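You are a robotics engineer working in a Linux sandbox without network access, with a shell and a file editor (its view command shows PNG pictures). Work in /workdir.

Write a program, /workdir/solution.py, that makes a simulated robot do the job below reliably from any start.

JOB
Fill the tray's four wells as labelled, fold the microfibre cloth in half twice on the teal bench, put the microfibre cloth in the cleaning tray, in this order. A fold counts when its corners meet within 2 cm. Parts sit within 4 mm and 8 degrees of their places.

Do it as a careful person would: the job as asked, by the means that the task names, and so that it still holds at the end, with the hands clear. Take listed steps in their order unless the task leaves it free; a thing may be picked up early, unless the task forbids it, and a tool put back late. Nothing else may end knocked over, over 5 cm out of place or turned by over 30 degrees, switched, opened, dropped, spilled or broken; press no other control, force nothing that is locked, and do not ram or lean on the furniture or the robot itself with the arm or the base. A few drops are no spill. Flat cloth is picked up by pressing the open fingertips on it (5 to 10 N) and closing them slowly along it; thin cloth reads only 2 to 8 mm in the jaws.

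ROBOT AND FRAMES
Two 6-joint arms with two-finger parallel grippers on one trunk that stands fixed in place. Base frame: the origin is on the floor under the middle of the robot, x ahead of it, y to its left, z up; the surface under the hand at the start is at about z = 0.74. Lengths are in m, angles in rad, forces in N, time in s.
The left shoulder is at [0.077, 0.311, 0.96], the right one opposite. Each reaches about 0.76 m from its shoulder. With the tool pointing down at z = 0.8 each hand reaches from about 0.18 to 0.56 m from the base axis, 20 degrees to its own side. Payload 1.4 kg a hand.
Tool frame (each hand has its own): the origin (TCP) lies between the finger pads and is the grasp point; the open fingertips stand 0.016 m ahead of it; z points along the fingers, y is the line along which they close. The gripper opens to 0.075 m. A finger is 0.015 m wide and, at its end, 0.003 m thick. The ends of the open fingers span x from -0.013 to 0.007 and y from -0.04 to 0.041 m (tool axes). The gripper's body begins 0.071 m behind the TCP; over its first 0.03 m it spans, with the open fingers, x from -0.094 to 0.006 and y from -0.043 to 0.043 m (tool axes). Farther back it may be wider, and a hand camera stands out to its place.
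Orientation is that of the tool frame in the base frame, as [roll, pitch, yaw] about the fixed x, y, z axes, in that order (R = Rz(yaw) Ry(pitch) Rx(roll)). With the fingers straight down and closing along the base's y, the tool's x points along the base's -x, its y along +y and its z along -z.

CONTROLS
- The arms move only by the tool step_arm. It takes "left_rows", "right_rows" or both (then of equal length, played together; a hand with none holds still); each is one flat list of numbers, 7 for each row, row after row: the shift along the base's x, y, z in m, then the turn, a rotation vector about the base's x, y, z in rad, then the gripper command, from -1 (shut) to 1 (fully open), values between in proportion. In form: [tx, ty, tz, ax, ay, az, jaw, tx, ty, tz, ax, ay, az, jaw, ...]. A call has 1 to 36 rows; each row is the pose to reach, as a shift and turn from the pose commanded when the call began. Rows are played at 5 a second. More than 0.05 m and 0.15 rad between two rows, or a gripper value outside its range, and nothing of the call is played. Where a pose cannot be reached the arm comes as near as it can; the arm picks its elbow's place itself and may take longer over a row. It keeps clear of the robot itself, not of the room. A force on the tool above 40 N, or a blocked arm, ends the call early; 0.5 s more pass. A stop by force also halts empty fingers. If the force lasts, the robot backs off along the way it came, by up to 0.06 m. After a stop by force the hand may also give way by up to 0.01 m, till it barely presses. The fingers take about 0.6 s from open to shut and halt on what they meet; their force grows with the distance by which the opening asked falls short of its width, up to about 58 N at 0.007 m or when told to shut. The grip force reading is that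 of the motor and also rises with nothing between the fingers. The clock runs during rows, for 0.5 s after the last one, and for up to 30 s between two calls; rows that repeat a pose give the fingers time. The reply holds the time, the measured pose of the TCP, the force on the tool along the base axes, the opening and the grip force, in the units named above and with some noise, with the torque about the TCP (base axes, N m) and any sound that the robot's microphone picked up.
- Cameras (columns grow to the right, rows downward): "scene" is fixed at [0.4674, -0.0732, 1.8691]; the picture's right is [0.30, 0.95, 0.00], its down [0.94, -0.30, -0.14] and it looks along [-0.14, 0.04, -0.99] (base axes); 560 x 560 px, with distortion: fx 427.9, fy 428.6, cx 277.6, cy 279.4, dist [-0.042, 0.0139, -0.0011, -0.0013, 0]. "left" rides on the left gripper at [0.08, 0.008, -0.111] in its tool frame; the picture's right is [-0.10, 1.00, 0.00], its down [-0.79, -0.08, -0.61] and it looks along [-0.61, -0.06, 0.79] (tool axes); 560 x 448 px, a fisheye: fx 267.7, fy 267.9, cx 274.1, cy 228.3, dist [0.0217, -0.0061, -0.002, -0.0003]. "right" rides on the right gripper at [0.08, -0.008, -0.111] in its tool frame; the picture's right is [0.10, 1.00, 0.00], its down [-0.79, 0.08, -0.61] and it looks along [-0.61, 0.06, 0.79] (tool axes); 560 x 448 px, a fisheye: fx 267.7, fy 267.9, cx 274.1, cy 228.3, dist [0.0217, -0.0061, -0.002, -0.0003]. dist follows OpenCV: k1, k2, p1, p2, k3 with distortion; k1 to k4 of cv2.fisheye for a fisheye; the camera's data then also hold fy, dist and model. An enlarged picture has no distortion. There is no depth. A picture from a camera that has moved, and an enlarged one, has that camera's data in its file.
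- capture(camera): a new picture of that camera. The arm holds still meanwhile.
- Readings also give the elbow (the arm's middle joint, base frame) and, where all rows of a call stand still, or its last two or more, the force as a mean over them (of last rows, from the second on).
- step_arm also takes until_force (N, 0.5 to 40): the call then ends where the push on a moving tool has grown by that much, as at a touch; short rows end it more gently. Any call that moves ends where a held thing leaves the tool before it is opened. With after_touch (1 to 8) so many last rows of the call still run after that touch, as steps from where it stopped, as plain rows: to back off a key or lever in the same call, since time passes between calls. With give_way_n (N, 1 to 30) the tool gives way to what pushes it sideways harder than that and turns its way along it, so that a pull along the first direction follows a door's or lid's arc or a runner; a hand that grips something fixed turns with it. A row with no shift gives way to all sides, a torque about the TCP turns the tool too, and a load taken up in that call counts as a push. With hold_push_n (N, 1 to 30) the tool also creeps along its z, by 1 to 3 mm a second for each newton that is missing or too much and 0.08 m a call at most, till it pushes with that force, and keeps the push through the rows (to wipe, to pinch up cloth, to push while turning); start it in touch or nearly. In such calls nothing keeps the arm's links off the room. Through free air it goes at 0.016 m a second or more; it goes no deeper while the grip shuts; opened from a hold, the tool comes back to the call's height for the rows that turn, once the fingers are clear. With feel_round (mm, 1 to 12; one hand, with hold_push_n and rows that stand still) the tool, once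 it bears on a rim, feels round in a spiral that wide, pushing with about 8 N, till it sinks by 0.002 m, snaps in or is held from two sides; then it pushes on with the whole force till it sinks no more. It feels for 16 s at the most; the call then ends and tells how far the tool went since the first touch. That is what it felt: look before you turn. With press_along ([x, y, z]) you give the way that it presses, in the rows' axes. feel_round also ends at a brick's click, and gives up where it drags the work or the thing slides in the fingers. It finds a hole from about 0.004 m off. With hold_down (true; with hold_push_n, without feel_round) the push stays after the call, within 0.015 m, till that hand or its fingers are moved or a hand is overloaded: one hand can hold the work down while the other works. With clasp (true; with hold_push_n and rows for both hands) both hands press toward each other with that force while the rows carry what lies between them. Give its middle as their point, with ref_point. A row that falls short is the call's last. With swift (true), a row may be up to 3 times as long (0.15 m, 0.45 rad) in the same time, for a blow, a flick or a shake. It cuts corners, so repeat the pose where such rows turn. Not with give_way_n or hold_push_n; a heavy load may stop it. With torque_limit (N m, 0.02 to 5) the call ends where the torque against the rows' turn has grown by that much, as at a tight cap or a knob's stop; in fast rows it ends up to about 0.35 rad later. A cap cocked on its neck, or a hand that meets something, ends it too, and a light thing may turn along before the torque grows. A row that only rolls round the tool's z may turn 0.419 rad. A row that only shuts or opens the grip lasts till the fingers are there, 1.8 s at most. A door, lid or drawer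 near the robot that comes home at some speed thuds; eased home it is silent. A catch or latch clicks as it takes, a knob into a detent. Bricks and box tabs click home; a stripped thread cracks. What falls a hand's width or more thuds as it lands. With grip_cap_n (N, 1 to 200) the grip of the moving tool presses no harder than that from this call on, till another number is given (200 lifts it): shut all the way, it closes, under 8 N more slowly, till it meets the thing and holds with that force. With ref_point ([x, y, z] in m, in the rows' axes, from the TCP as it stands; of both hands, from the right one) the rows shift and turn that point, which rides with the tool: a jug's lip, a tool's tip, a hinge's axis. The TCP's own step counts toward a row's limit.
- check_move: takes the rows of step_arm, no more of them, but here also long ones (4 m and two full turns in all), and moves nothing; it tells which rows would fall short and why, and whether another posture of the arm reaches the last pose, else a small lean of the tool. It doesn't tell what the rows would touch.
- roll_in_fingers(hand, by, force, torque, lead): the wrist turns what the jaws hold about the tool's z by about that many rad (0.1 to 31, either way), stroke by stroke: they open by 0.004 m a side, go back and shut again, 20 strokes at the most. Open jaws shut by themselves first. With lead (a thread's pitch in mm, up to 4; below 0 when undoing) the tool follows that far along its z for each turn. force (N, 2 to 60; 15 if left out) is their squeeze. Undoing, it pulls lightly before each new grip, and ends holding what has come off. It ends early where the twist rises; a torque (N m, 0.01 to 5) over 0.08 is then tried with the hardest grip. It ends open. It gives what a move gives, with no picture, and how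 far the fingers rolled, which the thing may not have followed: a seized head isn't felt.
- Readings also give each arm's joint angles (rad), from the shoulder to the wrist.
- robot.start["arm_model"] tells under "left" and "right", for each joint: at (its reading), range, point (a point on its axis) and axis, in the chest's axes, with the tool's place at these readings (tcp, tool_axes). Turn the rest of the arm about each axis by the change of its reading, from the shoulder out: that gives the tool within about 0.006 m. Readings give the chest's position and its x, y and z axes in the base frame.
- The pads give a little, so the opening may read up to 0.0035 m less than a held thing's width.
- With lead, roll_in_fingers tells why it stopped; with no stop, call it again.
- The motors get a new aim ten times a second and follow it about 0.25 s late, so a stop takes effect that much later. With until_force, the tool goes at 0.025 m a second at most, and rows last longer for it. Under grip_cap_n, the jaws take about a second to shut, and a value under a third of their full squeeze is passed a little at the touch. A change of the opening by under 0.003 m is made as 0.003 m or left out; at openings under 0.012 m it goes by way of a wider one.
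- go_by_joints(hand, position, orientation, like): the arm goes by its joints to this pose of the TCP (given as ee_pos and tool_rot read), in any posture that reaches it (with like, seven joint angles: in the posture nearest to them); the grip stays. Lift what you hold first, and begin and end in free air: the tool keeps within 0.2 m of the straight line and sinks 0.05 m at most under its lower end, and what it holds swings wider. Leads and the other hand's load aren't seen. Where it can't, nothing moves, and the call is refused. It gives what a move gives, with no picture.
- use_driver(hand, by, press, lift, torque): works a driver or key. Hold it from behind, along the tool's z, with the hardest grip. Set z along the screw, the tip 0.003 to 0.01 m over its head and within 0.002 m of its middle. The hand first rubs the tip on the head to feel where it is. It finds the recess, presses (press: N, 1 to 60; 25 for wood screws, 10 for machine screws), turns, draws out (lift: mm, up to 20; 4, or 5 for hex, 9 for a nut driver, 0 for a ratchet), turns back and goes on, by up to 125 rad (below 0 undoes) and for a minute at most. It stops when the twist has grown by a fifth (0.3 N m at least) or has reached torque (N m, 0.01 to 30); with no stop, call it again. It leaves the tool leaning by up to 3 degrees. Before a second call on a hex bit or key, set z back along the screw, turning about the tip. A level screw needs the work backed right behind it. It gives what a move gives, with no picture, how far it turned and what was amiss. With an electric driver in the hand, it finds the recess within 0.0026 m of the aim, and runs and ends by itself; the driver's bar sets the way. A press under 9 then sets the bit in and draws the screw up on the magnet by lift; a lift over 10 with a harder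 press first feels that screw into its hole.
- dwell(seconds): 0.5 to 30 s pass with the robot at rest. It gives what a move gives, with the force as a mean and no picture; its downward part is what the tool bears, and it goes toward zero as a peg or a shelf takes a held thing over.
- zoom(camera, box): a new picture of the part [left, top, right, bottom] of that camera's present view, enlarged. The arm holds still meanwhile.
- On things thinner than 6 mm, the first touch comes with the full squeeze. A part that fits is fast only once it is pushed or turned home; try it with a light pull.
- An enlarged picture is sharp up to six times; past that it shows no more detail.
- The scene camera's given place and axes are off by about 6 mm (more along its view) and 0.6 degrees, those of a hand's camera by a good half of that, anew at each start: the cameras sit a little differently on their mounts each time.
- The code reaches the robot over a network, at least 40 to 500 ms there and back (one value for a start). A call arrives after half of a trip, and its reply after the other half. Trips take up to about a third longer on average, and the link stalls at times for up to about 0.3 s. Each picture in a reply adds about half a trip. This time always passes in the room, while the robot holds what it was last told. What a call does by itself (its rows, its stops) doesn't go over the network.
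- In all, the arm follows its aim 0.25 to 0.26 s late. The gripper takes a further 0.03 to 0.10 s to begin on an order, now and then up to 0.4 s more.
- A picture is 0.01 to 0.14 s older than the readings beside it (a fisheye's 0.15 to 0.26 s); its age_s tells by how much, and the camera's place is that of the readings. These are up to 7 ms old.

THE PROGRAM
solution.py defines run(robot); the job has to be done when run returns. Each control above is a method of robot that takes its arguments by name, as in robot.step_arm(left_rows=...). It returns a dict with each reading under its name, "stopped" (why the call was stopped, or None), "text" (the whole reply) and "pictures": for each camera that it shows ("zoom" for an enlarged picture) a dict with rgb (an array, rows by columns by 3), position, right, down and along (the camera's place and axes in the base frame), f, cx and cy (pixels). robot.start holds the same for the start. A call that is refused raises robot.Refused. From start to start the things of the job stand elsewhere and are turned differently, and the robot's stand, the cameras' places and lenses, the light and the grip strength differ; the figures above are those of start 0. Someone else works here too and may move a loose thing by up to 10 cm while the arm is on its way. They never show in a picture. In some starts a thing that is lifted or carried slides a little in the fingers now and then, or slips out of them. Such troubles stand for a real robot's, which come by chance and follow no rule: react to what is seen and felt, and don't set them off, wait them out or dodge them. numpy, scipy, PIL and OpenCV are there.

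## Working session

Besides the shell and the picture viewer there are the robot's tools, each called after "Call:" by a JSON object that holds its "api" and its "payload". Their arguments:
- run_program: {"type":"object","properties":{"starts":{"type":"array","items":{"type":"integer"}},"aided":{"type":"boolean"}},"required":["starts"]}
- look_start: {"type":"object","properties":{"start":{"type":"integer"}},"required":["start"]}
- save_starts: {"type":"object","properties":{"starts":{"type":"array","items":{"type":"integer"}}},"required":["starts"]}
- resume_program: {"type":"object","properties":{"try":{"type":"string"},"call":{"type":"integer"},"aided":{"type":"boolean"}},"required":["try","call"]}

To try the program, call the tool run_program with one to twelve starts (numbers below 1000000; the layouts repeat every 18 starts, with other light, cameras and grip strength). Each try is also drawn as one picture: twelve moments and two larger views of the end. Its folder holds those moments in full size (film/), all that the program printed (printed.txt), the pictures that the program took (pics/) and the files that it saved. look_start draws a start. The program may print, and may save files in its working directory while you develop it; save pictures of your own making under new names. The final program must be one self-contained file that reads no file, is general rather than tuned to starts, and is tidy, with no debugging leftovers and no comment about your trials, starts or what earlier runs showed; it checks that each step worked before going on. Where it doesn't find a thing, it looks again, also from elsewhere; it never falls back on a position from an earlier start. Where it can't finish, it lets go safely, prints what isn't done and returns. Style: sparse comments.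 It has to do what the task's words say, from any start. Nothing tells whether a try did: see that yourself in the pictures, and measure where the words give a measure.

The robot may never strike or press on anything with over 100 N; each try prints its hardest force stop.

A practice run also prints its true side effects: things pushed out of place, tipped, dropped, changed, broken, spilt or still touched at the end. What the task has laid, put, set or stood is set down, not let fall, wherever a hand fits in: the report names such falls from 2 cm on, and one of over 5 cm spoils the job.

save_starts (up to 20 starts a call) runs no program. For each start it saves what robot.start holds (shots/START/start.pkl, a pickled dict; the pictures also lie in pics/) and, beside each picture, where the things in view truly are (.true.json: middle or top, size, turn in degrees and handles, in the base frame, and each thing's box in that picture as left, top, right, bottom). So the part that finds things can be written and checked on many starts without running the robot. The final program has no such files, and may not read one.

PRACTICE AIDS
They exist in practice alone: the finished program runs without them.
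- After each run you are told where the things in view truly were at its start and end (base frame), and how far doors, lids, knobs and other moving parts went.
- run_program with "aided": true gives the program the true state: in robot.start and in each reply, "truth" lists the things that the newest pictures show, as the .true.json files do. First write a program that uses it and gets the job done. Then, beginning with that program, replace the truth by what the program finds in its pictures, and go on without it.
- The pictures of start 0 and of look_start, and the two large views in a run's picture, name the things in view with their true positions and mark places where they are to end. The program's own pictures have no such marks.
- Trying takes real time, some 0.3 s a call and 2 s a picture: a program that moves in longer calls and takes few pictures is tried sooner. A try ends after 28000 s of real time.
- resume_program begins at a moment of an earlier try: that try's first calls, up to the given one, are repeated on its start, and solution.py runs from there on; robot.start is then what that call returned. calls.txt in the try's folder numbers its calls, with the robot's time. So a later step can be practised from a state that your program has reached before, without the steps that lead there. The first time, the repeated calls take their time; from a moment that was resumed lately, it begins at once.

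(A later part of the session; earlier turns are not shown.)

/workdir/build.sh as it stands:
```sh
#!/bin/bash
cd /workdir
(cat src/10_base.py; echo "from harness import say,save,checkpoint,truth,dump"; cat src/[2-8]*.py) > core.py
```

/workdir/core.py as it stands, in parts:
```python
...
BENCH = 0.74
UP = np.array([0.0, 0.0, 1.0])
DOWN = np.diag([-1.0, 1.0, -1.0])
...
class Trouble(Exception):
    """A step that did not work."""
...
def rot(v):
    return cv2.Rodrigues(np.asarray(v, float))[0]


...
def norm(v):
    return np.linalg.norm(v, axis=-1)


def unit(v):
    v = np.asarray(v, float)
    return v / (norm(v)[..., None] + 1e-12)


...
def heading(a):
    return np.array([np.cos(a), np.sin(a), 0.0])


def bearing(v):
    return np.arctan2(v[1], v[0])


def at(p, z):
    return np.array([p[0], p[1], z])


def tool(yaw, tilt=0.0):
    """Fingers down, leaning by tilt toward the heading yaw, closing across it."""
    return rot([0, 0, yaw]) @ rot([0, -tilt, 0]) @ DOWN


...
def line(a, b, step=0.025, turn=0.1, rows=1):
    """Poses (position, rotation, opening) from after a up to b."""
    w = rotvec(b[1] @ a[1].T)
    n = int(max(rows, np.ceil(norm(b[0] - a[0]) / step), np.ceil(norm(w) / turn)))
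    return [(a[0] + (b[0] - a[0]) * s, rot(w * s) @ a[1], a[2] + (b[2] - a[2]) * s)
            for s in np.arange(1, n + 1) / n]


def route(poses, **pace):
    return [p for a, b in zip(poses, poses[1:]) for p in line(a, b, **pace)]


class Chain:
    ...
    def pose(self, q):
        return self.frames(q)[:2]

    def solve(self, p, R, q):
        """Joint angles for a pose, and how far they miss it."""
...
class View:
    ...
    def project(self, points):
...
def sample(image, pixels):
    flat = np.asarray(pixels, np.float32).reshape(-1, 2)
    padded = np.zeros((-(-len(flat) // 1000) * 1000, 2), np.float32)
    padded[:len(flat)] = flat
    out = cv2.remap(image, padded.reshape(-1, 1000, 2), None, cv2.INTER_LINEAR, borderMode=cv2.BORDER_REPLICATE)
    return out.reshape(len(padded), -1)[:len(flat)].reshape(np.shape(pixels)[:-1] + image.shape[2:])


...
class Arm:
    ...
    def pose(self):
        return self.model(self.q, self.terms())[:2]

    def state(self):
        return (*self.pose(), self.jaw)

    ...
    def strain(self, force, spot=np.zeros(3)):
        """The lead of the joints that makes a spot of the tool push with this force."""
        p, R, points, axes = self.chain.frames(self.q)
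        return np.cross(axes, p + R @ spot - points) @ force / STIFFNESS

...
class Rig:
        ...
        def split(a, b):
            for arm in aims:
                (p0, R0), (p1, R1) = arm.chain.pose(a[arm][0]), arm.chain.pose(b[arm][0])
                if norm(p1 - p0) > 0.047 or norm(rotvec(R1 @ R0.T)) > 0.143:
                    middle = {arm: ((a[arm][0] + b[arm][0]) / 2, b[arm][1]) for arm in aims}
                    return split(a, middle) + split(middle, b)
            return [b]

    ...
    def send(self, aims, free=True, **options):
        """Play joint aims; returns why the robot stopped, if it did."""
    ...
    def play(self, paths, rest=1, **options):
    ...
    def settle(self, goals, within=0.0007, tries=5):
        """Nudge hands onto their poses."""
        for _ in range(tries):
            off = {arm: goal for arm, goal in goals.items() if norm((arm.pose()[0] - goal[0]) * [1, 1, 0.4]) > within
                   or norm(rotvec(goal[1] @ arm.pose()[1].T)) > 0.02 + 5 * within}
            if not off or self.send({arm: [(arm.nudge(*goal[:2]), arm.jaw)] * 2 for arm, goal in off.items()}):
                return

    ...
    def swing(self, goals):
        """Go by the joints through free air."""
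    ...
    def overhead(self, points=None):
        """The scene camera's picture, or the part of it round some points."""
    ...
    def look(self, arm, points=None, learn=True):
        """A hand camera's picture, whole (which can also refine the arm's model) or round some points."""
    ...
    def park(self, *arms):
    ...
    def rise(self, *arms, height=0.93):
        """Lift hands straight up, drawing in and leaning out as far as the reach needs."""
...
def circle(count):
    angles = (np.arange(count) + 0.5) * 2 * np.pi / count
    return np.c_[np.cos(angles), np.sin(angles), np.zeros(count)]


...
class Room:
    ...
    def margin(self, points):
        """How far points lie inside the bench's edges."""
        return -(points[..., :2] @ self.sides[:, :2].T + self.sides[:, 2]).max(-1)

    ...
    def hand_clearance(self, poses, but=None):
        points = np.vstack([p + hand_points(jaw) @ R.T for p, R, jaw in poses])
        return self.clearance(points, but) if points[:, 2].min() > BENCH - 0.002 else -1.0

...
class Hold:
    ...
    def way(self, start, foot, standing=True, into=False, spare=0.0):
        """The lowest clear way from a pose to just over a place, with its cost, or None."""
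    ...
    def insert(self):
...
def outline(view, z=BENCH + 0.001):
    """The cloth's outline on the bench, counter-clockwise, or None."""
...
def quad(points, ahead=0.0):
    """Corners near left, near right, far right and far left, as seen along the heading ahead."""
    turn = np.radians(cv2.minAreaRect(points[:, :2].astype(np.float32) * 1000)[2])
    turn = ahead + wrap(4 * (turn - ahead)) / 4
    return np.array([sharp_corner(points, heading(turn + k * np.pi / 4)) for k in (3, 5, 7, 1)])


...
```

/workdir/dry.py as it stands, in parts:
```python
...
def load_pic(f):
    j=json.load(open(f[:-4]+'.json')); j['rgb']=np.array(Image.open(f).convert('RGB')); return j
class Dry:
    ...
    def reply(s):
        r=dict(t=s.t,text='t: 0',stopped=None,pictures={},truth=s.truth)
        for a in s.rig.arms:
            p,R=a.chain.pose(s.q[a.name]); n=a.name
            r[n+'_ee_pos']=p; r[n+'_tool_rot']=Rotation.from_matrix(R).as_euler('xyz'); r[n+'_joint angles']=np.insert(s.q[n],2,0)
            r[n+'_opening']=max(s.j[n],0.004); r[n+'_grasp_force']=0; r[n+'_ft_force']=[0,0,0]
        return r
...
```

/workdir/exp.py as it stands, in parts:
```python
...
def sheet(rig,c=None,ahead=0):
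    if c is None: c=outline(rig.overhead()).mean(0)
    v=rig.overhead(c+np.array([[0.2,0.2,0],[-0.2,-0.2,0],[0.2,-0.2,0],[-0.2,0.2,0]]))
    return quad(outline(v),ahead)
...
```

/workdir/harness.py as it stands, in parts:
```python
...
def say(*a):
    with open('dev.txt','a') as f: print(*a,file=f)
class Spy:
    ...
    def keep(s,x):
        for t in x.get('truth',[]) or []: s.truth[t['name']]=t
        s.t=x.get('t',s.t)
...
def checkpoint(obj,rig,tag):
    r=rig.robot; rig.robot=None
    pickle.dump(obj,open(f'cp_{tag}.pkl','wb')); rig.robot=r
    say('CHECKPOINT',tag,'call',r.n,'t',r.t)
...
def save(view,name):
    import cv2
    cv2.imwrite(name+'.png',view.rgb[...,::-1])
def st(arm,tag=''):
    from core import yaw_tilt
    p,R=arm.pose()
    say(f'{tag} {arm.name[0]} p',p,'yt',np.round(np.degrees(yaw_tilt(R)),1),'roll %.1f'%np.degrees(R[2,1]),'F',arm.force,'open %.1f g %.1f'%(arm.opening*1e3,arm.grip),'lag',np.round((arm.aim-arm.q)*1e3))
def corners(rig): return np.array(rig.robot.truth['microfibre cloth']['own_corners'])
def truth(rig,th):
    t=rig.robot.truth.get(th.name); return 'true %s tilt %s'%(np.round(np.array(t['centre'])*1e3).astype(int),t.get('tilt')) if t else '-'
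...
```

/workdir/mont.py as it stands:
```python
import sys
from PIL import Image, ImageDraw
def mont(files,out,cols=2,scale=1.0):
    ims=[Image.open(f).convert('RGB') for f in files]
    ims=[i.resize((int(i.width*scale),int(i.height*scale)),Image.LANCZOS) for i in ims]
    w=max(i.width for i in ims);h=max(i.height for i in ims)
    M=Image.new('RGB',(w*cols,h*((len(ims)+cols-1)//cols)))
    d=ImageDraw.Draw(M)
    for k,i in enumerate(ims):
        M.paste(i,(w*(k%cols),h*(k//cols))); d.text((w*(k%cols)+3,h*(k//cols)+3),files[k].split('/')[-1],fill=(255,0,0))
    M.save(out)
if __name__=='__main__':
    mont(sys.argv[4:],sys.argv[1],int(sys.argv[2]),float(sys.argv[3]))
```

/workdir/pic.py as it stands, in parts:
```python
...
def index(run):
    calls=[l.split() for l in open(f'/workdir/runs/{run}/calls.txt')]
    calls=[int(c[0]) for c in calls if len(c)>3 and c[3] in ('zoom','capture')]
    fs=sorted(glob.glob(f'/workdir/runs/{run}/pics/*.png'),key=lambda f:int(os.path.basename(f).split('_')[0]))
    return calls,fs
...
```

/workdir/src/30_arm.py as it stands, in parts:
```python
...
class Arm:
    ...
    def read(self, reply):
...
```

```bash
cd /workdir; sed -n '221,240p;288,311p;356,363p;393,400p' exp.py; sed -n '63,71p;87,99p;112,123p' exp3.py
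```

```text
def gather2(rig,aims,leads,pace=0.005):
    for _ in range(5):
        w={a:a.opening for a in aims}
        n=int(max(w[a]+leads[a] for a in aims)/pace)+3
        stop=rig.send({a:[(aim,w[a])]+[(aim,float(np.clip(w[a]+leads[a]-k*pace,0,w[a]))) for k in range(1,n)] for a,aim in aims.items()},free=False)
        if not stop: return
        leads={a:0 for a in aims}
def pair_pinch(rig,spots,ahead,tilts,w,forces,leads,tag):
    G={a:(p,tool(ahead-a.side*np.pi/2,t)) for a,p,t in zip(rig.arms,spots,tilts)}
    apart={a:(at(g[0],0.84)+0.03*a.side*left_of(ahead),g[1],w) for a,g in G.items()}
    rig.swing(apart)
    aims=land(rig,G,w,min(forces))
    aims={a:aims[a]+a.strain(-(f-min(forces))*UP) for a,f in zip(rig.arms,forces)}
    if forces[0]!=forces[1]: rig.send({a:[(q,w)]*3 for a,q in aims.items()},free=False)
    for a in G: st(a,'press'); say('   off',np.round((a.pose()[0]+toe(a.pose()[1])-G[a][0])@rot(ahead*UP)*1e3,1))
    report(rig,tag+'p')
    gather2(rig,aims,dict(zip(rig.arms,leads))); rig.grip({a:0 for a in G},1,2,free=False)
    for a in G: st(a,'shut'); save(rig.look(a,learn=False),tag+'g'+a.name[0])
    report(rig,tag+'g')
    return Grip(rig,list(G),ahead)
def startno(): return int(os.getcwd().split('start')[-1].split('_')[0])
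def peek(rig,tag=None,c=None):
    c=np.array(rig.robot.truth['microfibre cloth']['centre']) if c is None and 'microfibre cloth' in rig.robot.truth else (np.array([0.45,0.08,0.74]) if c is None else c)
    v=rig.overhead(at(c,0.76)+np.array([[0.17,0.17,0],[-0.17,-0.17,0],[0.17,-0.17,0],[-0.17,0.17,0]]))
    if tag: save(v,tag)
    return corners(rig)
def rel2(C,th):
    D=np.round((C-C.mean(0))@rot(th*UP)*1e3).astype(int)
    return 'max %2d along %s across %s up %s'%(gaps(C).max(),D[:,0],D[:,1],np.round((C[:,2]-BENCH)*1e3).astype(int))
def pinchB(rig,th,forces=(9,9),leads=(0,0),insets=(0.018,0.022),tilts=(8,44),w=0.074):
    C=sheet(rig,ahead=th); ey=unit(at(C[3]-C[2],0)); ex=np.cross(ey,UP)
    far=(C[2]+C[3])/2; width=(far-(C[0]+C[1])/2)@ex; say('width',width)
    pair=pair_pinch(rig,[at(far-insets[0]*ex,BENCH+2*LAYER),at(far-(width-insets[1])*ex,BENCH+2*LAYER)],bearing(ex)-np.pi/2,d(tilts),w,forces,leads,'s')
    C=corners(rig); say('slip',np.round([(C[0]-C[3])@ey*1e3,(C[2]-C[1])@ey*1e3]))
    return pair
def path_lay(pair,end,th,keys,step=0.012):
    u=heading(th); S=lambda s,h,r: np.r_[at(end,BENCH+h)+s*u,th,r]
    pair.carry([S(keys[0][0],0.155,0.1)])
    pair.carry([S(*k) for k in keys],step)
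def turn_lay(rig,pair,centre,th,tag,roll=0.8,hang=0.13):
    m=pair.station; u=heading(th)
    pair.carry([np.r_[m[:3]+0.15*UP,m[3],0]],0.015)
    path_lay(pair,centre-0.058*u,th,[(0.16,0.135,0.1),(0.1,0.1,0.35),(0,0.012,0.8)])
    let_go(rig,pair,0.03); rig.park(*pair.seats); return peek(rig,tag+'e')
def cp(robot,tag,run='036'): return restore(robot,'%s_start%d/cp_%s.pkl'%(run,startno(),tag))
def stripframe(rig,th=d(46)):
    C=sheet(rig,ahead=th); ey=unit(at(C[3]-C[2],0)); ex=np.cross(ey,UP)
    far=(C[2]+C[3])/2; return far,ex,ey,(far-(C[0]+C[1])/2)@ex
def slip(rig,ey,C0=None):
    C=peek(rig); s='slip %s'%np.round([(C[0]-C[3])@ey*1e3,(C[2]-C[1])@ey*1e3])
    if C0 is not None: s+=' moved B,T left %s right %s'%(np.round([(C0[0]-C[0])@ey*1e3,(C0[3]-C[3])@ey*1e3]),np.round([(C[1]-C0[1])@ey*1e3,(C[2]-C0[2])@ey*1e3]))
    say(s); return C
def first(robot,offset=0.0,site=(0.46,0.11),th=d(46)):
    rig=Rig(Spy(robot)); rig.calibrate(); rig.park(*rig.arms)
    C=sheet(rig); c,ex,ey=frame(C); inset=0.022
    pair=pair_pinch(rig,[at((C[0]+C[3])/2-inset*ey+offset/2*ex,BENCH+LAYER),at((C[1]+C[2])/2+inset*ey+offset/2*ex,BENCH+LAYER)],bearing(ex),d([8,8]),0.074,(8,8),(0,0.015),'f')
    checkpoint(pair,rig,'g1')
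    C=turn_lay(rig,pair,np.r_[site,0],th,'f'); T=rot(th*UP)
    say('FOLD1 near-far L',np.round((C[0]-C[3])@T*1e3),'R',np.round((C[1]-C[2])@T*1e3)); checkpoint(rig,rig,'f1')
    return rig
def land2(rig,G,w,force,ey):
    poses={a:(spot-toe(R),R) for a,(spot,R) in G.items()}
    rig.play({a:route([a.state(),(p+0.03*UP,R,w)])+line((p+0.03*UP,R,w),(p+0.007*UP,R,w),0.008) for a,(p,R) in poses.items()})
    rig.settle({a:(p+0.005*UP,R) for a,(p,R) in poses.items()},0.001,4)
    off=lambda: [np.round((a.pose()[0]+toe(a.pose()[1])-G[a][0])@ey*1e3,1) for a in G]
    o=off(); aims=bear_down(rig,poses,force); say('off',*o,'->',*off()); return aims
def shut(rig,aims,rows=3):
    for _ in range(3):
        if not rig.send({a:[(q,j) for j in np.linspace(a.opening,0,rows+1)[1:]]+[(q,0)]*3 for a,q in aims.items()},free=False): break
def slide(rig,spots,T,force=5,tilts=None):
    G={a:(p,tool(-a.side*0.5,tilts[a])) for a,p in spots.items()}
    rig.swing({a:(at(g[0],0.82),g[1],0.0) for a,g in G.items()}); land(rig,G,0.0,force)
    n=int(max(norm(T(p,1)-p) for p in spots.values())/0.008)+2; aims={}
    for a,p in spots.items():
        P,R=a.pose(); push=a.strain(-force*UP); lead=0.005*unit(T(p,1)-T(p,0.9))
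        path=a.aims([(P+T(p,s)-p+lead*s,R,0.0) for s in np.arange(1,n+1)/n]); aims[a]=[(q+push,j) for q,j in path+path[-1:]*2]
    rig.send(aims,free=False); rig.rise(*spots,height=0.81)
def turn_strip(rig,goal=(0.45,0.06),th=d(46)):
    L,Rr=rig.arms; rig.feel_friction(); far,ex,ey,width=stripframe(rig,th); c=far-width/2*ex; turn=np.pi/2-bearing(ex)
    T=lambda p,s: at(c+(at(goal,c[2])-c)*s+rot(turn*s*UP)@(p-c),p[2])
    slide(rig,{a:at(c+a.side*0.105*ey-0.035*ex,BENCH+2*LAYER) for a in rig.arms},T,5,{L:d(8),Rr:d(32)})
    rig.park(*rig.arms); C=peek(rig,'t'); say('turned',pairs(C,0),C.mean(0)); checkpoint(rig,rig,'t')
def turn_strip(rig,goal=(0.46,0.06),th=d(46),force=6):
    L=rig.left; rig.feel_friction(); far,ex,ey,width=stripframe(rig,th); c=at(far-width/2*ex,BENCH+2*LAYER); turn=np.pi/2-bearing(ex)
    R=tool(bearing(ex)-np.pi/2,0); spot=c; lean=lambda R,p: R
    for t in (0,-5,-10,-15,-20,-25):
        R=tool(bearing(ex)-np.pi,d(t))
        if L.joints(spot+0.06*UP,R) is not None: break
    rig.swing({L:(at(spot,0.80),R,0.074)}); land(rig,{L:(spot,R)},0.074,force); P,R=L.pose(); push=L.strain(-force*UP); tip=P+toe(R)
    path=[]
    for s in np.arange(1,13)/12:
        Q=tool(bearing(ex)-np.pi+turn*s,d(t)+s*d(10-t)); path.append((tip+(at(goal,c[2])-c)*s-toe(Q),Q,0.074))
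    path=L.aims(path); rig.send({L:[(q+push,j) for q,j in path+path[-1:]*2]},free=False)
    rig.rise(L,height=0.81); rig.park(L); C=peek(rig,'t'); say('turned',pairs(C,0),C.mean(0),'tilt',t); checkpoint(rig,rig,'t')
```

```bash
cd /workdir; ls runs/126_start136/; cat runs/126_start136/dev.txt | cut -c1-250; cat sum.sh zm.sh pic.py; cat solution.py
```

```text
calls.txt
cp_f2.pkl
cp_l.pkl
dev.txt
e.png
film
film.png
l.png
pics
printed.txt
solution.py
u.png
v.png
z4.png
level max 234 along [-116  116  116 -116] across [-13   9  10  -6] up [1 3 6 2]
hang max 74 along [ 10  13  21 -44] across [-20  10  10   0] up [35 72 76 41] open 2.7 3.9
laid max 28 along [ 12 -12  -6   6] across [-8  7  9 -8] up [3 1 2 1]
CHECKPOINT l call 8 t 201.4
END max 26 along [ 10 -11  -4   4] across [-8  7  9 -9] up [3 1 1 1]
CHECKPOINT f2 call 13 t 216.4
#!/bin/bash
for r in $(ls -d /workdir/runs/* | tail -$1); do echo "== $(basename $r)"; grep -E "${2:-FOLD1|slip|^hang|^laid|^END|step_arm|OutOfReach:|Trouble:|Error}" $r/dev.txt | cut -c1-${W:-150}; done
#!/bin/bash
# zm.sh N cols scale names...
n=$1; c=$2; s=$3; shift 3; rm -f /workdir/tmp/m.png
python /workdir/mont.py /workdir/tmp/m.png $c $s $(for r in $(ls -d /workdir/runs/* | tail -$n); do for f in "$@"; do echo $r/$f.png; done; done)
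import sys,glob,json,cv2,numpy as np,os
def index(run):
    calls=[l.split() for l in open(f'/workdir/runs/{run}/calls.txt')]
    calls=[int(c[0]) for c in calls if len(c)>3 and c[3] in ('zoom','capture')]
    fs=sorted(glob.glob(f'/workdir/runs/{run}/pics/*.png'),key=lambda f:int(os.path.basename(f).split('_')[0]))
    return calls,fs
if __name__=='__main__':
    calls,fs=index(sys.argv[1]); print(len(calls),len(fs)); print([os.path.basename(f)[:-4] for f in fs[:40]]); print(calls[:40])
def pic(run,call):
    calls,fs=index(run); f=fs[3+calls.index(call)]; d=json.load(open(f[:-3]+'json')); d['rgb']=cv2.imread(f)[...,::-1].copy(); return d
def sheet(ims,cols=4,w=330,out='/workdir/tmp/m.png'):
    ims=[cv2.resize(i,(w,w)) for i in ims]; ims+=[ims[0]*0]*(-len(ims)%cols)
    cv2.imwrite(out,np.vstack([np.hstack(ims[i:i+cols]) for i in range(0,len(ims),cols)])[...,::-1])
import sys; sys.path.insert(0,'/workdir')
from exp import *
@guarded
def run(robot):
    rig=Rig(Spy(robot)); rig.calibrate(); room=Room(rig); room.find_tray()
    old=fill_wells.__globals__['advance']; n=[0]
    def adv(*a):
        n[0]+=1
        if n[0]>11: raise SystemExit
        return old(*a)
    fill_wells.__globals__['advance']=adv
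    fill_wells(room); rig.park(*rig.arms); checkpoint(room,rig,'full'); dump('final',rig.overhead(room.tray.bounds(0.03)),room.tray,room.things)
```

```bash
cd /workdir; ls runs/124_start136 runs/122_start136; cat runs/124_start136/dev.txt runs/122_start136/dev.txt| cut -c1-200; python mont.py tmp/m.png 4 0.6 runs/124_start136/z{0,1,2,3}.png runs/126_start136/{v,u,l,e}.png; cat runs/126_start136/solution.py
```

```text
runs/122_start136:
calls.txt
cp_d0.pkl
cp_d1.pkl
cp_d2.pkl
cp_d3.pkl
dev.txt
film
film.png
pics
printed.txt
solution.py
z0.png
z1.png
z2.png
z3.png

runs/124_start136:
calls.txt
cp_f2.pkl
cp_g2.pkl
cp_l.pkl
dev.txt
e.png
film
film.png
l.png
pics
printed.txt
solution.py
u.png
v.png
z0.png
z1.png
z2.png
z3.png
z4.png
PARAM 0.0 0.016 0.005
slip [-1.  2.] moved B,T left [11. 11.] right [37. 37.]
across [-116.  -68.  -70. -115.]
s0 18.2 [ -3.6164 -19.6164 -14.    ]
head -108
in [ 0.4  5.1 -4. ] [ 7.6  2.6 -0.1]
open 2.7 3.9
slip [-2.  2.] moved B,T left [13. 12.] right [37. 37.]
CHECKPOINT g2 call 14 t 185.4
level max 234 along [-116  116  116 -116] across [-13   9  10  -6] up [1 3 6 2]
hang max 70 along [  7  12  18 -37] across [-19  11  11  -2] up [35 72 76 36] open 2.7 3.9
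laid max 33 along [17 -5 -2 -9] across [-13   3   2   7] up [2 2 4 1]
CHECKPOINT l call 22 t 200.5
END max 34 along [ 17  -5  -3 -10] across [-13   3   3   7] up [2 2 3 1]
CHECKPOINT f2 call 27 t 215.7
o in [5. 6. 6. 4.] across [-42. -23. -25. -42.] z [1. 1. 2. 3.]
h30 b30 in [ 1. 20. 19.  0.] across [-49. -11. -14. -50.] z [1. 1. 2. 3.]
CHECKPOINT d0 call 4 t 165.3
h50 b60 in [11. 37. 37. 10.] across [-56.  -8. -10. -56.] z [1. 1. 2. 3.]
CHECKPOINT d1 call 7 t 167.9
h50 b90 in [20. 47. 46. 19.] across [-42.   7.   4. -42.] z [1. 1. 2. 3.]
CHECKPOINT d2 call 10 t 170.1
h70 b110 in [32. 56. 56. 31.] across [-50.  -5.  -7. -51.] z [1. 1. 2. 3.]
CHECKPOINT d3 call 13 t 172.3
import sys; sys.path.insert(0,'/workdir')
from exp4 import *
@guarded
def run(robot):
    rig=restore(robot,'124_start136/cp_g2.pkl'); far,ex,ey,width=rig.strip
    lay2(rig,bearing(ex)-np.pi/2,end=(0.35,0.06),keys=((0.22,0.115,0.1,0),(0.18,0.09,0.28,0.35),(0.09,0.045,0.5,0.9),(0,0.012,0.8,1.45)))
```

View /workdir/tmp/m.png

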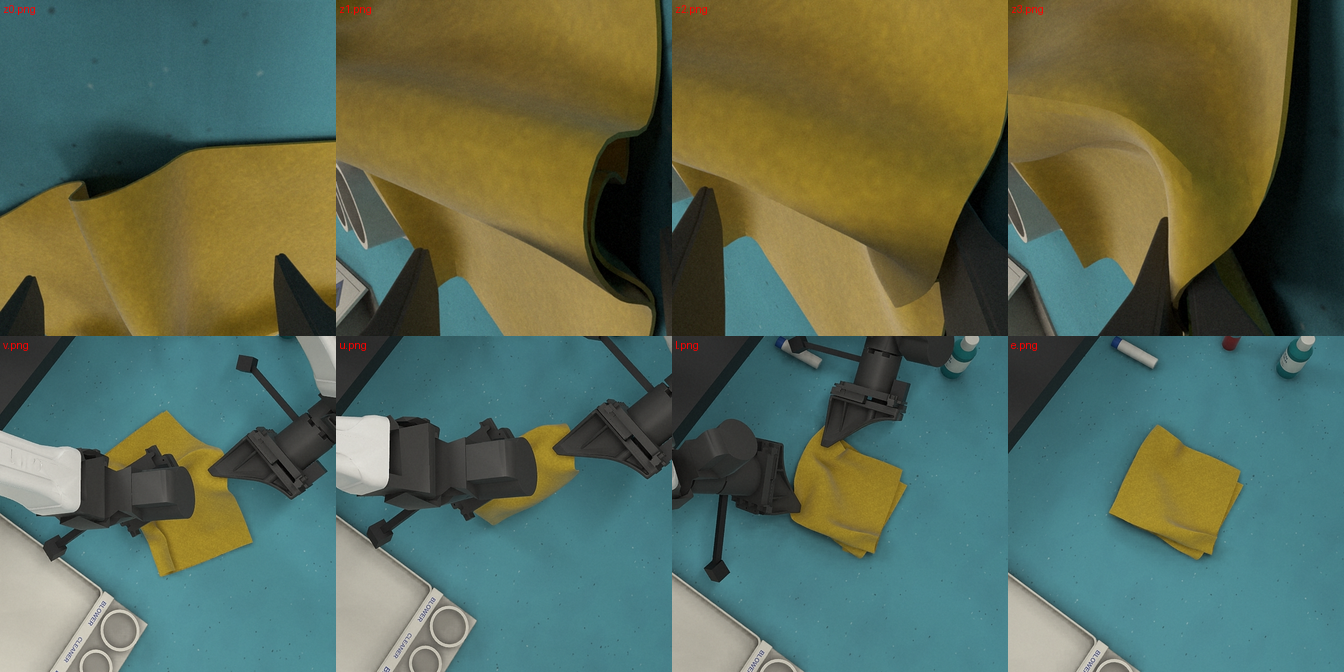

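```bash
cd /workdir; for r in runs/10[4-9]_* runs/110_* runs/119_* runs/12[0135]_*; do echo "== $r: $(tail -2 $r/solution.py | tr '\n' ' ' | cut -c1-170)"; grep -E "turned|dragged|Error|Reach|^across|^s0|^head|^open|^level|^END|moved" $r/dev.txt | cut -c1-170 | head -9; done
```

```text
== runs/104_start136: def run(robot):     servo_test(cp(robot,"f1")) 
== runs/105_start136: def run(robot):     hyst(cp(robot,"f1")) 
== runs/106_start136: def run(robot):     servo_test(cp(robot,"f1")) 
== runs/107_start136: def run(robot):     narrow(cp(robot,"f1")) 
slip [-1.  1.] moved B,T left [3. 3.] right [1. 1.]
open 6.2 2.7
slip [ 6. 12.] moved B,T left [16. 23.] right [16. 27.]
END max 291 along [-114   98  105  -90] across [  96 -103  -84   92] up [1 1 1 1]
== runs/108_start173: def run(robot):     narrow(cp(robot,"f1")) 
slip [ 5. -0.] moved B,T left [1. 1.] right [-0.  3.]
open 2.0 4.0
slip [16. 12.] moved B,T left [ 7. 19.] right [ 3. 18.]
END max 229 along [  4  36 -18 -22] across [-135  -48   93   89] up [1 2 2 1]
== runs/109_start172: def run(robot):     narrow(cp(robot,"f1")) 
slip [2. 2.] moved B,T left [2. 2.] right [3. 7.]
open 3.4 3.6
slip [ 7. 24.] moved B,T left [ 6. 11.] right [ 5. 30.]
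END max 314 along [-106  102  105 -100] across [ 109 -126  -89  106] up [1 1 1 3]
== runs/110_start136: def run(robot):     rig=cp(robot,"f1"); turn_strip(rig); narrow(rig,stage={136:0.0,173:0.01,172:0.01}[startno()]) 
turned held B-T [ 0 -1 -2] free B-T [ 0 -5 -1] [0.4915 0.1345 0.7418]
open 5.5 4.7
slip [2. 7.] moved B,T left [17. 19.] right [15. 20.]
END max 26 along [ 6  4 -5 -6] across [  4 -16   5   8] up [3 5 4 1]
== runs/119_start136: def run(robot):     rig=restore(robot,'118_start136/cp_o.pkl'); arch5(rig) 
slip [-1.  2.] moved B,T left [7. 6.] right [13. 13.]
across [-57. -32. -35. -57.]
s0 7.6 [ -8.1958 -12.    ]
slip [1. 3.] moved B,T left [21. 23.] right [25. 26.]
open 3.5 4.3
slip [11.  1.] moved B,T left [21. 32.] right [34. 33.]
END max 55 along [ 12   6   0 -19] across [-31   0  16  15] up [2 1 1 1]
== runs/120_start136: def run(robot):     rig=restore(robot,'118_start136/cp_o.pkl'); clamp(rig) 
slip [-2.  2.] moved B,T left [15. 14.] right [23. 23.]
across [-75. -46. -48. -75.]
s0 9.7 [-22.3521 -27.     -31.6479]
head -100
open 2.7 3.9
slip [-2. -0.] moved B,T left [33. 32.] right [24. 21.]
level max 192 along [-93  89  91 -87] across [-28  15  23  -9] up [ 1  6 13  1]
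    raise OutOfReach(f'the {self.name} hand cannot reach {np.round(p, 2)}')
core.OutOfReach: the right hand cannot reach [0.55 0.01 0.91]
== runs/121_start136: def run(robot):     rig=restore(robot,'120_start136/cp_g2.pkl'); lay2(rig,bearing(rig.strip[1])-np.pi/2,end=(0.36,0.05)) 
level max 192 along [-93  89  91 -87] across [-28  15  23  -9] up [ 1  6 13  1]
END max 30 along [  4   2   9 -16] across [-21   8   9   2] up [1 1 2 1]
== runs/123_start136: def run(robot):     rig=restore(robot,'122_start136/cp_d2.pkl'); neck(rig) 
open 3.5 3.9
END max 69 along [ 26   1  -4 -22] across [-36   9  15  13] up [4 2 3 2]
== runs/125_start136:     rig=restore(robot,'124_start136/cp_f2.pkl'); C=peek(rig); say(C)     side_look(rig,C.mean(0),((-90,50),(-120,45),(-60,50))) 
```

```bash
cd /workdir; cp core.py core_old.py; sed -i 's/^from core import/from core_old import/' exp.py; cat >> src/60_sheet.py <<'EOF'
class Sheet:
    """The cloth as it lies, seen from above with the arms out of the way."""

    def __init__(self, rig, ahead=0.0):
        self.rig = rig
        for _ in range(3):
            rig.park(*rig.arms)
            rough = outline(rig.overhead())
            if rough is not None:
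                self.frame = np.vstack([rough + 0.03 * way for way in circle(4)])
                self.view = rig.overhead(self.frame)
                self.points = outline(self.view)
                if self.points is not None:
                    break
        else:
            raise Trouble('the cloth is not to be seen')
        self.area = cv2.contourArea(self.points[:, :2].astype(np.float32) * 1000) / 1e6
        self.corners = near_left, near_right, far_right, far_left = quad(self.points, ahead)
        self.centre = self.corners.mean(0)
        self.across = unit(far_left - far_right + near_left - near_right)
        self.along = np.cross(self.across, UP)
        self.depth = (far_left + far_right - near_left - near_right) @ self.along / 2
        self.width = (far_left + near_left - far_right - near_right) @ self.across / 2

    def is_rectangle(self, within):
        sides = np.array([[-1, 1], [-1, -1], [1, -1], [1, 1]]) * [self.depth / 2, self.width / 2]
        ideal = self.centre + sides @ np.array([self.along, self.across])
        return norm(self.corners - ideal).max() < within and abs(self.area / (self.depth * self.width) - 1) < 0.08

    def check_unmoved(self):
        view = self.rig.overhead(self.frame)
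        inward = unit(self.centre - self.points)
        inner, outer = (view.project(self.points + way * 0.008 * inward) for way in (1, -1))
        bench, cloth = (mask(view.rgb).astype(np.float32) for mask in (teal, yellow))
        wrong = sample(bench, inner).sum() + sample(cloth, outer).sum()
        if wrong > 0.1 * (sample(cloth, inner).sum() + sample(bench, outer).sum()):
            raise Trouble('the cloth is no longer where it was')


EOF
cat > src/70_fold.py <<'EOF'
# ---------------------------------------------------------------- handling the cloth

LAYER = 0.0013
WIDE = 0.074


def left_of(ahead):
    return heading(ahead + np.pi / 2)


def toe(R):
    """From the TCP to the fingertips' lowest point."""
    return R @ [np.clip(0.0015 - 0.08 * R[2, 0], -0.004, 0.007), 0.0, 0.0155]


def fingertips(arm):
    p, R = arm.pose()
    return p + toe(R)


def land(rig, spots, jaw, force, sheet):
    """Press the fingertips on spots of a sheet, given with the hands' rotations; returns the aims that do so."""
    poses = {arm: (spot - toe(R), R) for arm, (spot, R) in spots.items()}
    rig.swing({arm: (at(p, 0.85), R, jaw) for arm, (p, R) in poses.items()})
    for arm in poses:
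        rig.look(arm)
    rig.play({arm: line(arm.state(), (p + 0.03 * UP, R, jaw)) + line((p + 0.03 * UP, R, jaw), (p + 0.007 * UP, R, jaw), 0.008)
              for arm, (p, R) in poses.items()})
    rig.settle({arm: (p + 0.005 * UP, R) for arm, (p, R) in poses.items()}, 0.001, 4)
    sheet.check_unmoved()
    aims = {}
    for arm, (p, R) in poses.items():
        steps = arm.aims(line(arm.state(), (p, R, jaw), 0.006))
        push = arm.strain(-force * UP)
        aims[arm] = steps + [(steps[-1][0] + push * min(1, k / 3), jaw) for k in range(1, 6)]
    rig.send(aims, free=False, grip_cap_n=200)
    say('landed',*[np.round((fingertips(a)-spots[a][0])*1e3,1) for a in spots])
    return {arm: steps[-1][0] for arm, steps in aims.items()}


def gather(rig, aims, pace, wait=None):
    """Close the fingers slowly while they push; a stop drops the push, so it is put back."""
    for _ in range(5):
        starts = {arm: arm.opening + 3 * pace * (arm is wait) for arm in aims}
        count = int(max(starts.values()) / pace) + 5
        if not rig.send({arm: [(aim, float(np.clip(starts[arm] - k * pace, 0, arm.opening))) for k in range(count)]
                         for arm, aim in aims.items()}, free=False):
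            return
        wait = None


def holding(arm, layers=1):
    return 0.0008 * layers < arm.opening < 0.016


class Grip:
    """Hands on one edge of the cloth, moved as one through stations.

    A station is the fingertips' middle, the cloth's heading and the fingers' lean along it.
    """

    def __init__(self, rig, arms, ahead):
        self.rig, self.arms = rig, arms
        middle, back = np.mean([fingertips(arm) for arm in arms], axis=0), rot(-ahead * UP)
        self.seats = {arm: (back @ (arm.pose()[0] - middle), back @ arm.pose()[1]) for arm in arms}
        self.station = np.r_[middle, ahead, 0.0]

    def poses(self, station):
        turn = rot(station[3] * UP) @ rot([0, -station[4], 0])
        return {arm: (station[:3] + turn @ p, turn @ R, 0.0) for arm, (p, R) in self.seats.items()}

    def reaches(self, station):
        return all(reaches(arm, [pose], 0.006) for arm, pose in self.poses(station).items())

    def carry(self, stations, step=0.02):
        """Go through stations, leaning more where the reach needs it."""
        rows = [self.station]
        for goal in stations:
            change = goal - rows[-1]
            count = int(max(norm(change[:3]) / step, np.abs(change[3:5]).max() / 0.07)) + 1
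            rows += list(rows[-1] + change * np.arange(1, count + 1)[:, None] / count)
        rows = np.array(rows[1:])
        for row in rows:
            while not self.reaches(row) and row[4] < 1.1:
                row[4] += 0.05
        apart = np.abs(np.arange(len(rows))[:, None] - np.arange(len(rows)))
        rows[:, 4] = (rows[:, 4] - 0.07 * apart).max(1)
        stop = self.rig.play({arm: [self.poses(row)[arm] for row in rows] for arm in self.arms})
        self.station = rows[-1]
        if stop or not all(holding(arm) for arm in self.arms):
            raise Trouble(f'the cloth is not in the hand ({stop})')

    def let_go(self, jaw):
        opened = {arm: (p + jaw / 2 * abs(R[2, 1]) * UP, R, jaw) for arm in self.arms for p, R in [arm.pose()]}
        self.rig.play({arm: line(arm.state(), pose, rows=4) for arm, pose in opened.items()}, rest=2)
        back = -heading(self.station[3])
        self.rig.play({arm: route([arm.state(), (p - 0.03 * R[:, 2] + 0.02 * back, R, jaw),
                                   (p - 0.03 * R[:, 2] + 0.03 * back + 0.08 * UP, R, jaw)], step=0.012)
                       for arm, (p, R, _) in opened.items()})


def draw_near(room, sheet, goal):
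    """Slide the open cloth to a place with two fingertips."""
    rig, shift = room.rig, at(goal - sheet.centre, 0)
    spots = {}
    for arm, corner in zip(rig.arms, sheet.corners):
        spot = at(corner + 0.03 * (sheet.along - arm.side * sheet.across), BENCH + LAYER)
        while room.margin(spot + shift) < 0.02 or (spot + shift)[0] < 0.29:
            spot += 0.005 * sheet.along
        leans = (tool(bearing(spot - arm.shoulder) * (lean > 0.2), lean) for lean in (0.12, 0.3, 0.5, 0.7))
        spots[arm] = spot, next((R for R in leans if reaches(arm, [(spot + h * UP, R, 0) for h in (0, 0.11)], 0.015)), DOWN)
    land(rig, spots, 0.0, 5, sheet)
    aims = {}
    for arm in rig.arms:
        p, R = arm.pose()
        path = arm.aims(line((p, R, 0.0), (p + shift + 0.007 * unit(shift), R, 0.0), 0.008))
        push = arm.strain(-5 * UP)
        aims[arm] = [(aim + push, 0.0) for aim, _ in path + path[-1:] * 2]
    rig.send(aims, free=False)
    rig.rise(*rig.arms)


def first_pinches(rig, sheet):
    ahead = bearing(sheet.along)
    return {arm: (at(ends.mean(0) - arm.side * 0.022 * sheet.across, BENCH + LAYER), tool(ahead - arm.side * np.pi / 2, 0.14))
            for arm, ends in zip(rig.arms, (sheet.corners[[0, 3]], sheet.corners[[1, 2]]))}


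def within_reach(room, sheet):
    return all(reaches(arm, [(spot + h * UP, R, 0) for h in (0.016, 0.12)], 0.012)
               and room.hand_clearance([(spot - toe(R) + 0.002 * UP, R, WIDE)]) > 0.005
               for arm, (spot, R) in first_pinches(room.rig, sheet).items())


def first_fold(room, sheet):
    """Pinch the middle line at both ends, lift it and lay the two halves down together."""
    rig = room.rig
    gather(rig, land(rig, first_pinches(rig, sheet), WIDE, 8, sheet), 0.005, wait=rig.right)
    say('pinched',*[round(a.opening*1e3,1) for a in rig.arms])
    if not all(holding(arm) for arm in rig.arms):
        raise Trouble('the fingers missed the cloth')
    grip = Grip(rig, rig.arms, bearing(sheet.along))
    grip.carry([grip.station + [0, 0, 0.15, 0, 0]], 0.015)
    checkpoint((room,grip),rig,'h1')
    lay_first(room, grip)


def lay_first(room, grip, turn=1.22, end=(0.435, 0.02)):
    start = np.array([0.42, 0.068, BENCH])
    lay = [np.r_[start + run * heading(0.8) + height * UP, 0.8, lean]
           for run, height, lean in ((0.16, 0.155, 0.1), (0.16, 0.135, 0.1), (0.1, 0.1, 0.35), (0, 0.014, 0.8))]
    grip.carry(lay[:1])
    grip.carry(lay[1:], 0.012)
    say('laid1',cloth_truth(room.rig,0.8,True))
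    grip.carry([np.r_[end, BENCH + 0.012, turn, 0.7]], 0.006)
    grip.let_go(0.03)


EOF
cat >> harness.py <<'EOF'
def cloth_truth(rig,th,fresh=False,tag=None):
    from core import rot,UP,at,BENCH
    if fresh or tag:
        t=rig.robot.truth.get('microfibre cloth'); c=np.array(t['centre'] if t else [0.45,0.08,0.74])
        v=rig.overhead(at(c,0.75)+np.array([[0.17,0.17,0],[-0.17,-0.17,0],[0.17,-0.17,0],[-0.17,0.17,0]]))
        if tag: save(v,tag)
    if 'microfibre cloth' not in rig.robot.truth: return '-'
    C=corners(rig); D=np.round((C-C.mean(0))@rot(th*UP)*1e3).astype(int); G=np.linalg.norm(C[:,None]-C[None],axis=-1)*1e3
    return 'max %2d pairs %2d %2d along %s across %s up %s mid %s'%(G.max(),G[0,3],G[1,2],D[:,0],D[:,1],np.round((C[:,2]-BENCH)*1e3).astype(int),np.round(C.mean(0)[:2]*1e3).astype(int))
def startno(): return int(os.getcwd().split('start')[-1].split('_')[0])
def guarded(f):
    def run(robot):
        try: f(robot)
        except Exception: say(traceback.format_exc()[-700:])
    return run
def load(robot,run,tag):
    p=sorted(glob.glob('/workdir/runs/%s_start%d/cp_%s.pkl'%(run,startno(),tag)))[-1]
    obj=pickle.load(open(p,'rb')); first=obj[0] if isinstance(obj,tuple) else obj; getattr(first,'rig',first).robot=Spy(robot); return obj
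EOF
sed -i 's/checkpoint,truth,dump"/checkpoint,truth,dump,cloth_truth,corners"/' build.sh; ./build.sh
cat > solution.py <<'EOF'
import sys; sys.path.insert(0,'/workdir')
from core import *
from harness import *
@guarded
def run(robot):
    room=load(robot,'142','full'); rig=room.rig
    for _ in range(3):
        s=Sheet(rig); say('sheet',np.round(s.centre*1e3),np.round([s.depth*1e3,s.width*1e3,np.degrees(bearing(s.along)),s.area*1e3]),s.is_rectangle(0.015),'tray',np.round(room.tray.p*1e3)); save(s.view,'flat%d'%_)
        if within_reach(room,s): break
        draw_near(room,s,np.array([0.45,np.clip(s.centre[1],room.tray.p[1]+0.31,0.08),0]))
    first_fold(room,s)
    s=Sheet(rig,1.22); save(s.view,'strip'); say('strip',np.round(s.centre*1e3),np.round([s.depth*1e3,s.width*1e3,np.degrees(bearing(s.along)),s.area*1e3]),s.is_rectangle(0.015),cloth_truth(rig,bearing(s.along)))
    checkpoint(room,rig,'f1')
EOF
cat dry.py | head -50
```

```text
import sys,os,pickle,glob,json,numpy as np,importlib
sys.path.insert(0,'/workdir')
import core
from core import *
from PIL import Image
def load_pic(f):
    j=json.load(open(f[:-4]+'.json')); j['rgb']=np.array(Image.open(f).convert('RGB')); return j
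class Dry:
    class Refused(Exception): pass
    def __init__(s,rig,run,call):
        s.rig=rig; s.start={}; s.t=0; s.q={a.name:a.q.copy() for a in rig.arms}; s.c={a.name:a.aim.copy() for a in rig.arms}; s.j={a.name:a.jaw for a in rig.arms}
        s.pic=None; s.run=run
    def reply(s):
        r=dict(t=s.t,text='t: 0',stopped=None,pictures={},truth=s.truth)
        for a in s.rig.arms:
            p,R=a.chain.pose(s.q[a.name]); n=a.name
            r[n+'_ee_pos']=p; r[n+'_tool_rot']=Rotation.from_matrix(R).as_euler('xyz'); r[n+'_joint angles']=np.insert(s.q[n],2,0)
            r[n+'_opening']=max(s.j[n],0.004); r[n+'_grasp_force']=0; r[n+'_ft_force']=[0,0,0]
        return r
    def step_arm(s,**k):
        for a in s.rig.arms:
            rows=k.get(a.name+'_rows')
            if rows is None: continue
            p0,R0=a.chain.pose(s.c[a.name])
            for row in np.reshape(rows,(-1,7)):
                q,miss=a.chain.solve(p0+row[:3],rot(row[3:6])@R0,s.c[a.name]); s.c[a.name]=q; s.j[a.name]=(row[6]+1)/2*OPEN
                s.q[a.name]=np.clip(s.q[a.name],q-a.droop-FRICTION,q-a.droop+FRICTION)
                P,Q=a.model(s.q[a.name],a.terms())[:2]
                if (P+toe(Q))[2]<BENCH: s.q[a.name]=a.joints(P+UP*(BENCH-(P+toe(Q))[2]),Q,s.q[a.name]) if a.joints(P+UP*(BENCH-(P+toe(Q))[2]),Q,s.q[a.name]) is not None else s.q[a.name]
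        s.t+=len(rows if rows is not None else k.get('left_rows'))/35+0.5
        return s.reply()
    def capture(s,camera):
        r=s.reply(); r['pictures']={camera:s.pic}; return r
    def zoom(s,camera,box):
        r=s.reply(); r['pictures']={'zoom':s.pic}; return r
if __name__=='__main__':
    run,tag=sys.argv[1:3]
    os.makedirs('/workdir/tmp/dry_'+run.split('_')[1],exist_ok=True); os.chdir('/workdir/tmp/dry_'+run.split('_')[1])
    import harness,exp,exp2,exp3,solution
    def say(*a): print(*a)
    def restore(robot,path):
        obj=pickle.load(open('/workdir/runs/%s/cp_%s.pkl'%(run,tag),'rb')); rig=getattr(obj,'rig',obj)
        dry=Dry(rig,run,0); dry.pic=load_pic(sorted(glob.glob('/workdir/runs/%s/pics/*zoom*.png'%run))[int(sys.argv[3])])
        dry.truth=[dict(name='microfibre cloth',centre=[0.45,0.1,0.74],own_corners=np.tile([0.33,0.08,0.741],(4,1)),top_z=0),dict(name='tray',top=[0.313,-0.215,0.744])]
        rig.robot=harness.Spy(dry); [a.__dict__.setdefault('friction',FRICTION) for a in rig.arms]; rig.robot.keep(dry.reply()); return obj
    for m in (harness,exp,exp2,exp3,solution): m.say=say; m.restore=restore; m.checkpoint=lambda *a:None
    solution.run(None)
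```

```bash
cd /workdir; python - <<'EOF'
s=open('dry.py').read()
i=s.index("if __name__")
s=s[:i]+'''    def check_move(s,**k): return dict(text='')
if __name__=='__main__':
    run=sys.argv[1]
    os.makedirs('/workdir/tmp/dry_'+run.split('_')[1],exist_ok=True); os.chdir('/workdir/tmp/dry_'+run.split('_')[1])
    import harness,solution
    def say(*a): print(*a)
    def load(robot,r,tag):
        obj=pickle.load(open('/workdir/runs/%s/cp_%s.pkl'%(run,tag),'rb')); first=obj[0] if isinstance(obj,tuple) else obj; rig=getattr(first,'rig',first)
        dry=Dry(rig,run,0); dry.pic=load_pic(sorted(glob.glob('/workdir/runs/%s/pics/*%s*.png'%(run,sys.argv[2])),key=lambda f:int(os.path.basename(f).split('_')[0]))[int(sys.argv[3])])
        dry.truth=[dict(name='microfibre cloth',centre=[0.45,0.1,0.74],own_corners=np.tile([0.33,0.08,0.741],(4,1)),top_z=0),dict(name='tray',top=[0.313,-0.215,0.744])]
        rig.robot=harness.Spy(dry); rig.map.locate=lambda *a:None; rig.robot.keep(dry.reply()); return obj
    for m in (harness,core,solution): m.say=say; m.load=load; m.checkpoint=lambda *a:None
    solution.run(None)
'''
open('dry.py','w').write(s)
EOF
for s in 236 238 240 241 245 247 249; do echo == $s; python dry.py 142_start$s scene 1 2>&1 | cut -c1-200 | tail -7; done
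```

```text
== 236
  File "/workdir/core.py", line 603, in play
    aims[arm] = arm.aims(path[:-1] + ease if far else path)
                ~~~~~~~~^^^^^^^^^^^^^^^^^^^^^^^^^^^^^^^^^^^
  File "/workdir/core.py", line 446, in aims
    raise OutOfReach(f'the {self.name} hand cannot reach {np.round(p, 2)}')
core.OutOfReach: the left hand cannot reach [0.3  0.08 0.77]

== 238
  File "/workdir/core.py", line 603, in play
    aims[arm] = arm.aims(path[:-1] + ease if far else path)
                ~~~~~~~~^^^^^^^^^^^^^^^^^^^^^^^^^^^^^^^^^^^
  File "/workdir/core.py", line 446, in aims
    raise OutOfReach(f'the {self.name} hand cannot reach {np.round(p, 2)}')
core.OutOfReach: the left hand cannot reach [0.31 0.07 0.76]

== 240
  File "/workdir/core.py", line 1711, in land
    rig.swing({arm: (at(p, 0.85), R, jaw) for arm, (p, R) in poses.items()})
    ~~~~~~~~~^^^^^^^^^^^^^^^^^^^^^^^^^^^^^^^^^^^^^^^^^^^^^^^^^^^^^^^^^^^^^^^
  File "/workdir/core.py", line 641, in swing
    raise OutOfReach(f'the {arm.name} hand cannot reach {np.round(p, 2)}')
core.OutOfReach: the right hand cannot reach [ 0.57 -0.13  0.85]

== 241
  File "/workdir/core.py", line 1711, in land
    rig.swing({arm: (at(p, 0.85), R, jaw) for arm, (p, R) in poses.items()})
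    ~~~~~~~~~^^^^^^^^^^^^^^^^^^^^^^^^^^^^^^^^^^^^^^^^^^^^^^^^^^^^^^^^^^^^^^^
  File "/workdir/core.py", line 641, in swing
    raise OutOfReach(f'the {arm.name} hand cannot reach {np.round(p, 2)}')
core.OutOfReach: the right hand cannot reach [ 0.53 -0.08  0.85]

== 245
  File "/workdir/core.py", line 603, in play
    aims[arm] = arm.aims(path[:-1] + ease if far else path)
                ~~~~~~~~^^^^^^^^^^^^^^^^^^^^^^^^^^^^^^^^^^^
  File "/workdir/core.py", line 446, in aims
    raise OutOfReach(f'the {self.name} hand cannot reach {np.round(p, 2)}')
core.OutOfReach: the left hand cannot reach [0.3  0.06 0.76]

== 247
  File "/workdir/core.py", line 603, in play
    aims[arm] = arm.aims(path[:-1] + ease if far else path)
                ~~~~~~~~^^^^^^^^^^^^^^^^^^^^^^^^^^^^^^^^^^^
  File "/workdir/core.py", line 446, in aims
    raise OutOfReach(f'the {self.name} hand cannot reach {np.round(p, 2)}')
core.OutOfReach: the left hand cannot reach [0.3  0.06 0.76]

== 249
  File "/workdir/core.py", line 603, in play
    aims[arm] = arm.aims(path[:-1] + ease if far else path)
                ~~~~~~~~^^^^^^^^^^^^^^^^^^^^^^^^^^^^^^^^^^^
  File "/workdir/core.py", line 446, in aims
    raise OutOfReach(f'the {self.name} hand cannot reach {np.round(p, 2)}')
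core.OutOfReach: the left hand cannot reach [0.31 0.07 0.77]
```

```bash
cd /workdir; cat > tmp/t.py <<'EOF'
import sys,pickle; sys.path.insert(0,'/workdir')
from core import *
room=pickle.load(open('/workdir/runs/142_start236/cp_full.pkl','rb')); L,R=room.rig.arms
print(np.round(L.chain.limits,2).tolist())
for th in (0.8,1.0,1.22):
  for lean in (0.4,0.6,0.8):
    Q=rot(th*UP)@rot([0,-lean,0])@tool(-np.pi/2,0.14)
    out=[]
    for p in ([0.307,0.067,0.765],[0.33,0.1,0.765]):
        p=np.array(p); q,miss=L.chain.solve(p,Q,np.array([0.8,0.8,1.2,1,1.57,0])); out.append((np.round(q,2).tolist(),round(miss,4)))
    print(th,lean,out)
EOF
python tmp/t.py
```

```text
[[-2.58, 3.02], [-1.54, 2.06], [0.03, 3.05], [-1.54, 1.54], [0.03, 3.11], [-2.06, 2.06]]
0.8 0.4 [([0.94, 0.64, 1.94, 0.48, 1.99, 0.12], np.float64(0.0)), ([0.83, 0.6, 2.01, 0.4, 1.98, 0.01], np.float64(0.0))]
0.8 0.6 [([1.02, 0.72, 1.88, 0.55, 2.18, 0.21], np.float64(0.0)), ([0.92, 0.67, 1.98, 0.42, 2.18, 0.08], np.float64(0.0))]
0.8 0.8 [([1.09, 0.82, 1.79, 0.65, 2.37, 0.31], np.float64(0.0)), ([0.99, 0.76, 1.93, 0.48, 2.38, 0.17], np.float64(0.0))]
1.0 0.4 [([0.92, 0.69, 1.84, 0.61, 1.99, 0.32], np.float64(0.0)), ([0.82, 0.65, 1.92, 0.53, 1.99, 0.21], np.float64(0.0))]
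1.0 0.6 [([0.99, 0.79, 1.74, 0.73, 2.17, 0.42], np.float64(0.0)), ([0.89, 0.74, 1.84, 0.62, 2.18, 0.3], np.float64(0.0))]
1.0 0.8 [([1.05, 0.92, 1.6, 0.91, 2.34, 0.54], np.float64(0.0)), ([0.96, 0.85, 1.74, 0.75, 2.36, 0.41], np.float64(0.0))]
1.22 0.4 [([0.89, 0.74, 1.75, 0.74, 1.98, 0.53], np.float64(0.0)), ([0.79, 0.71, 1.82, 0.66, 1.99, 0.42], np.float64(0.0))]
1.22 0.6 [([0.96, 0.87, 1.59, 0.92, 2.14, 0.63], np.float64(0.0)), ([0.86, 0.82, 1.69, 0.82, 2.16, 0.52], np.float64(0.0))]
1.22 0.8 [([1.01, 1.03, 1.4, 1.15, 2.28, 0.76], np.float64(0.0)), ([0.92, 0.96, 1.53, 1.02, 2.31, 0.65], np.float64(0.0))]
```

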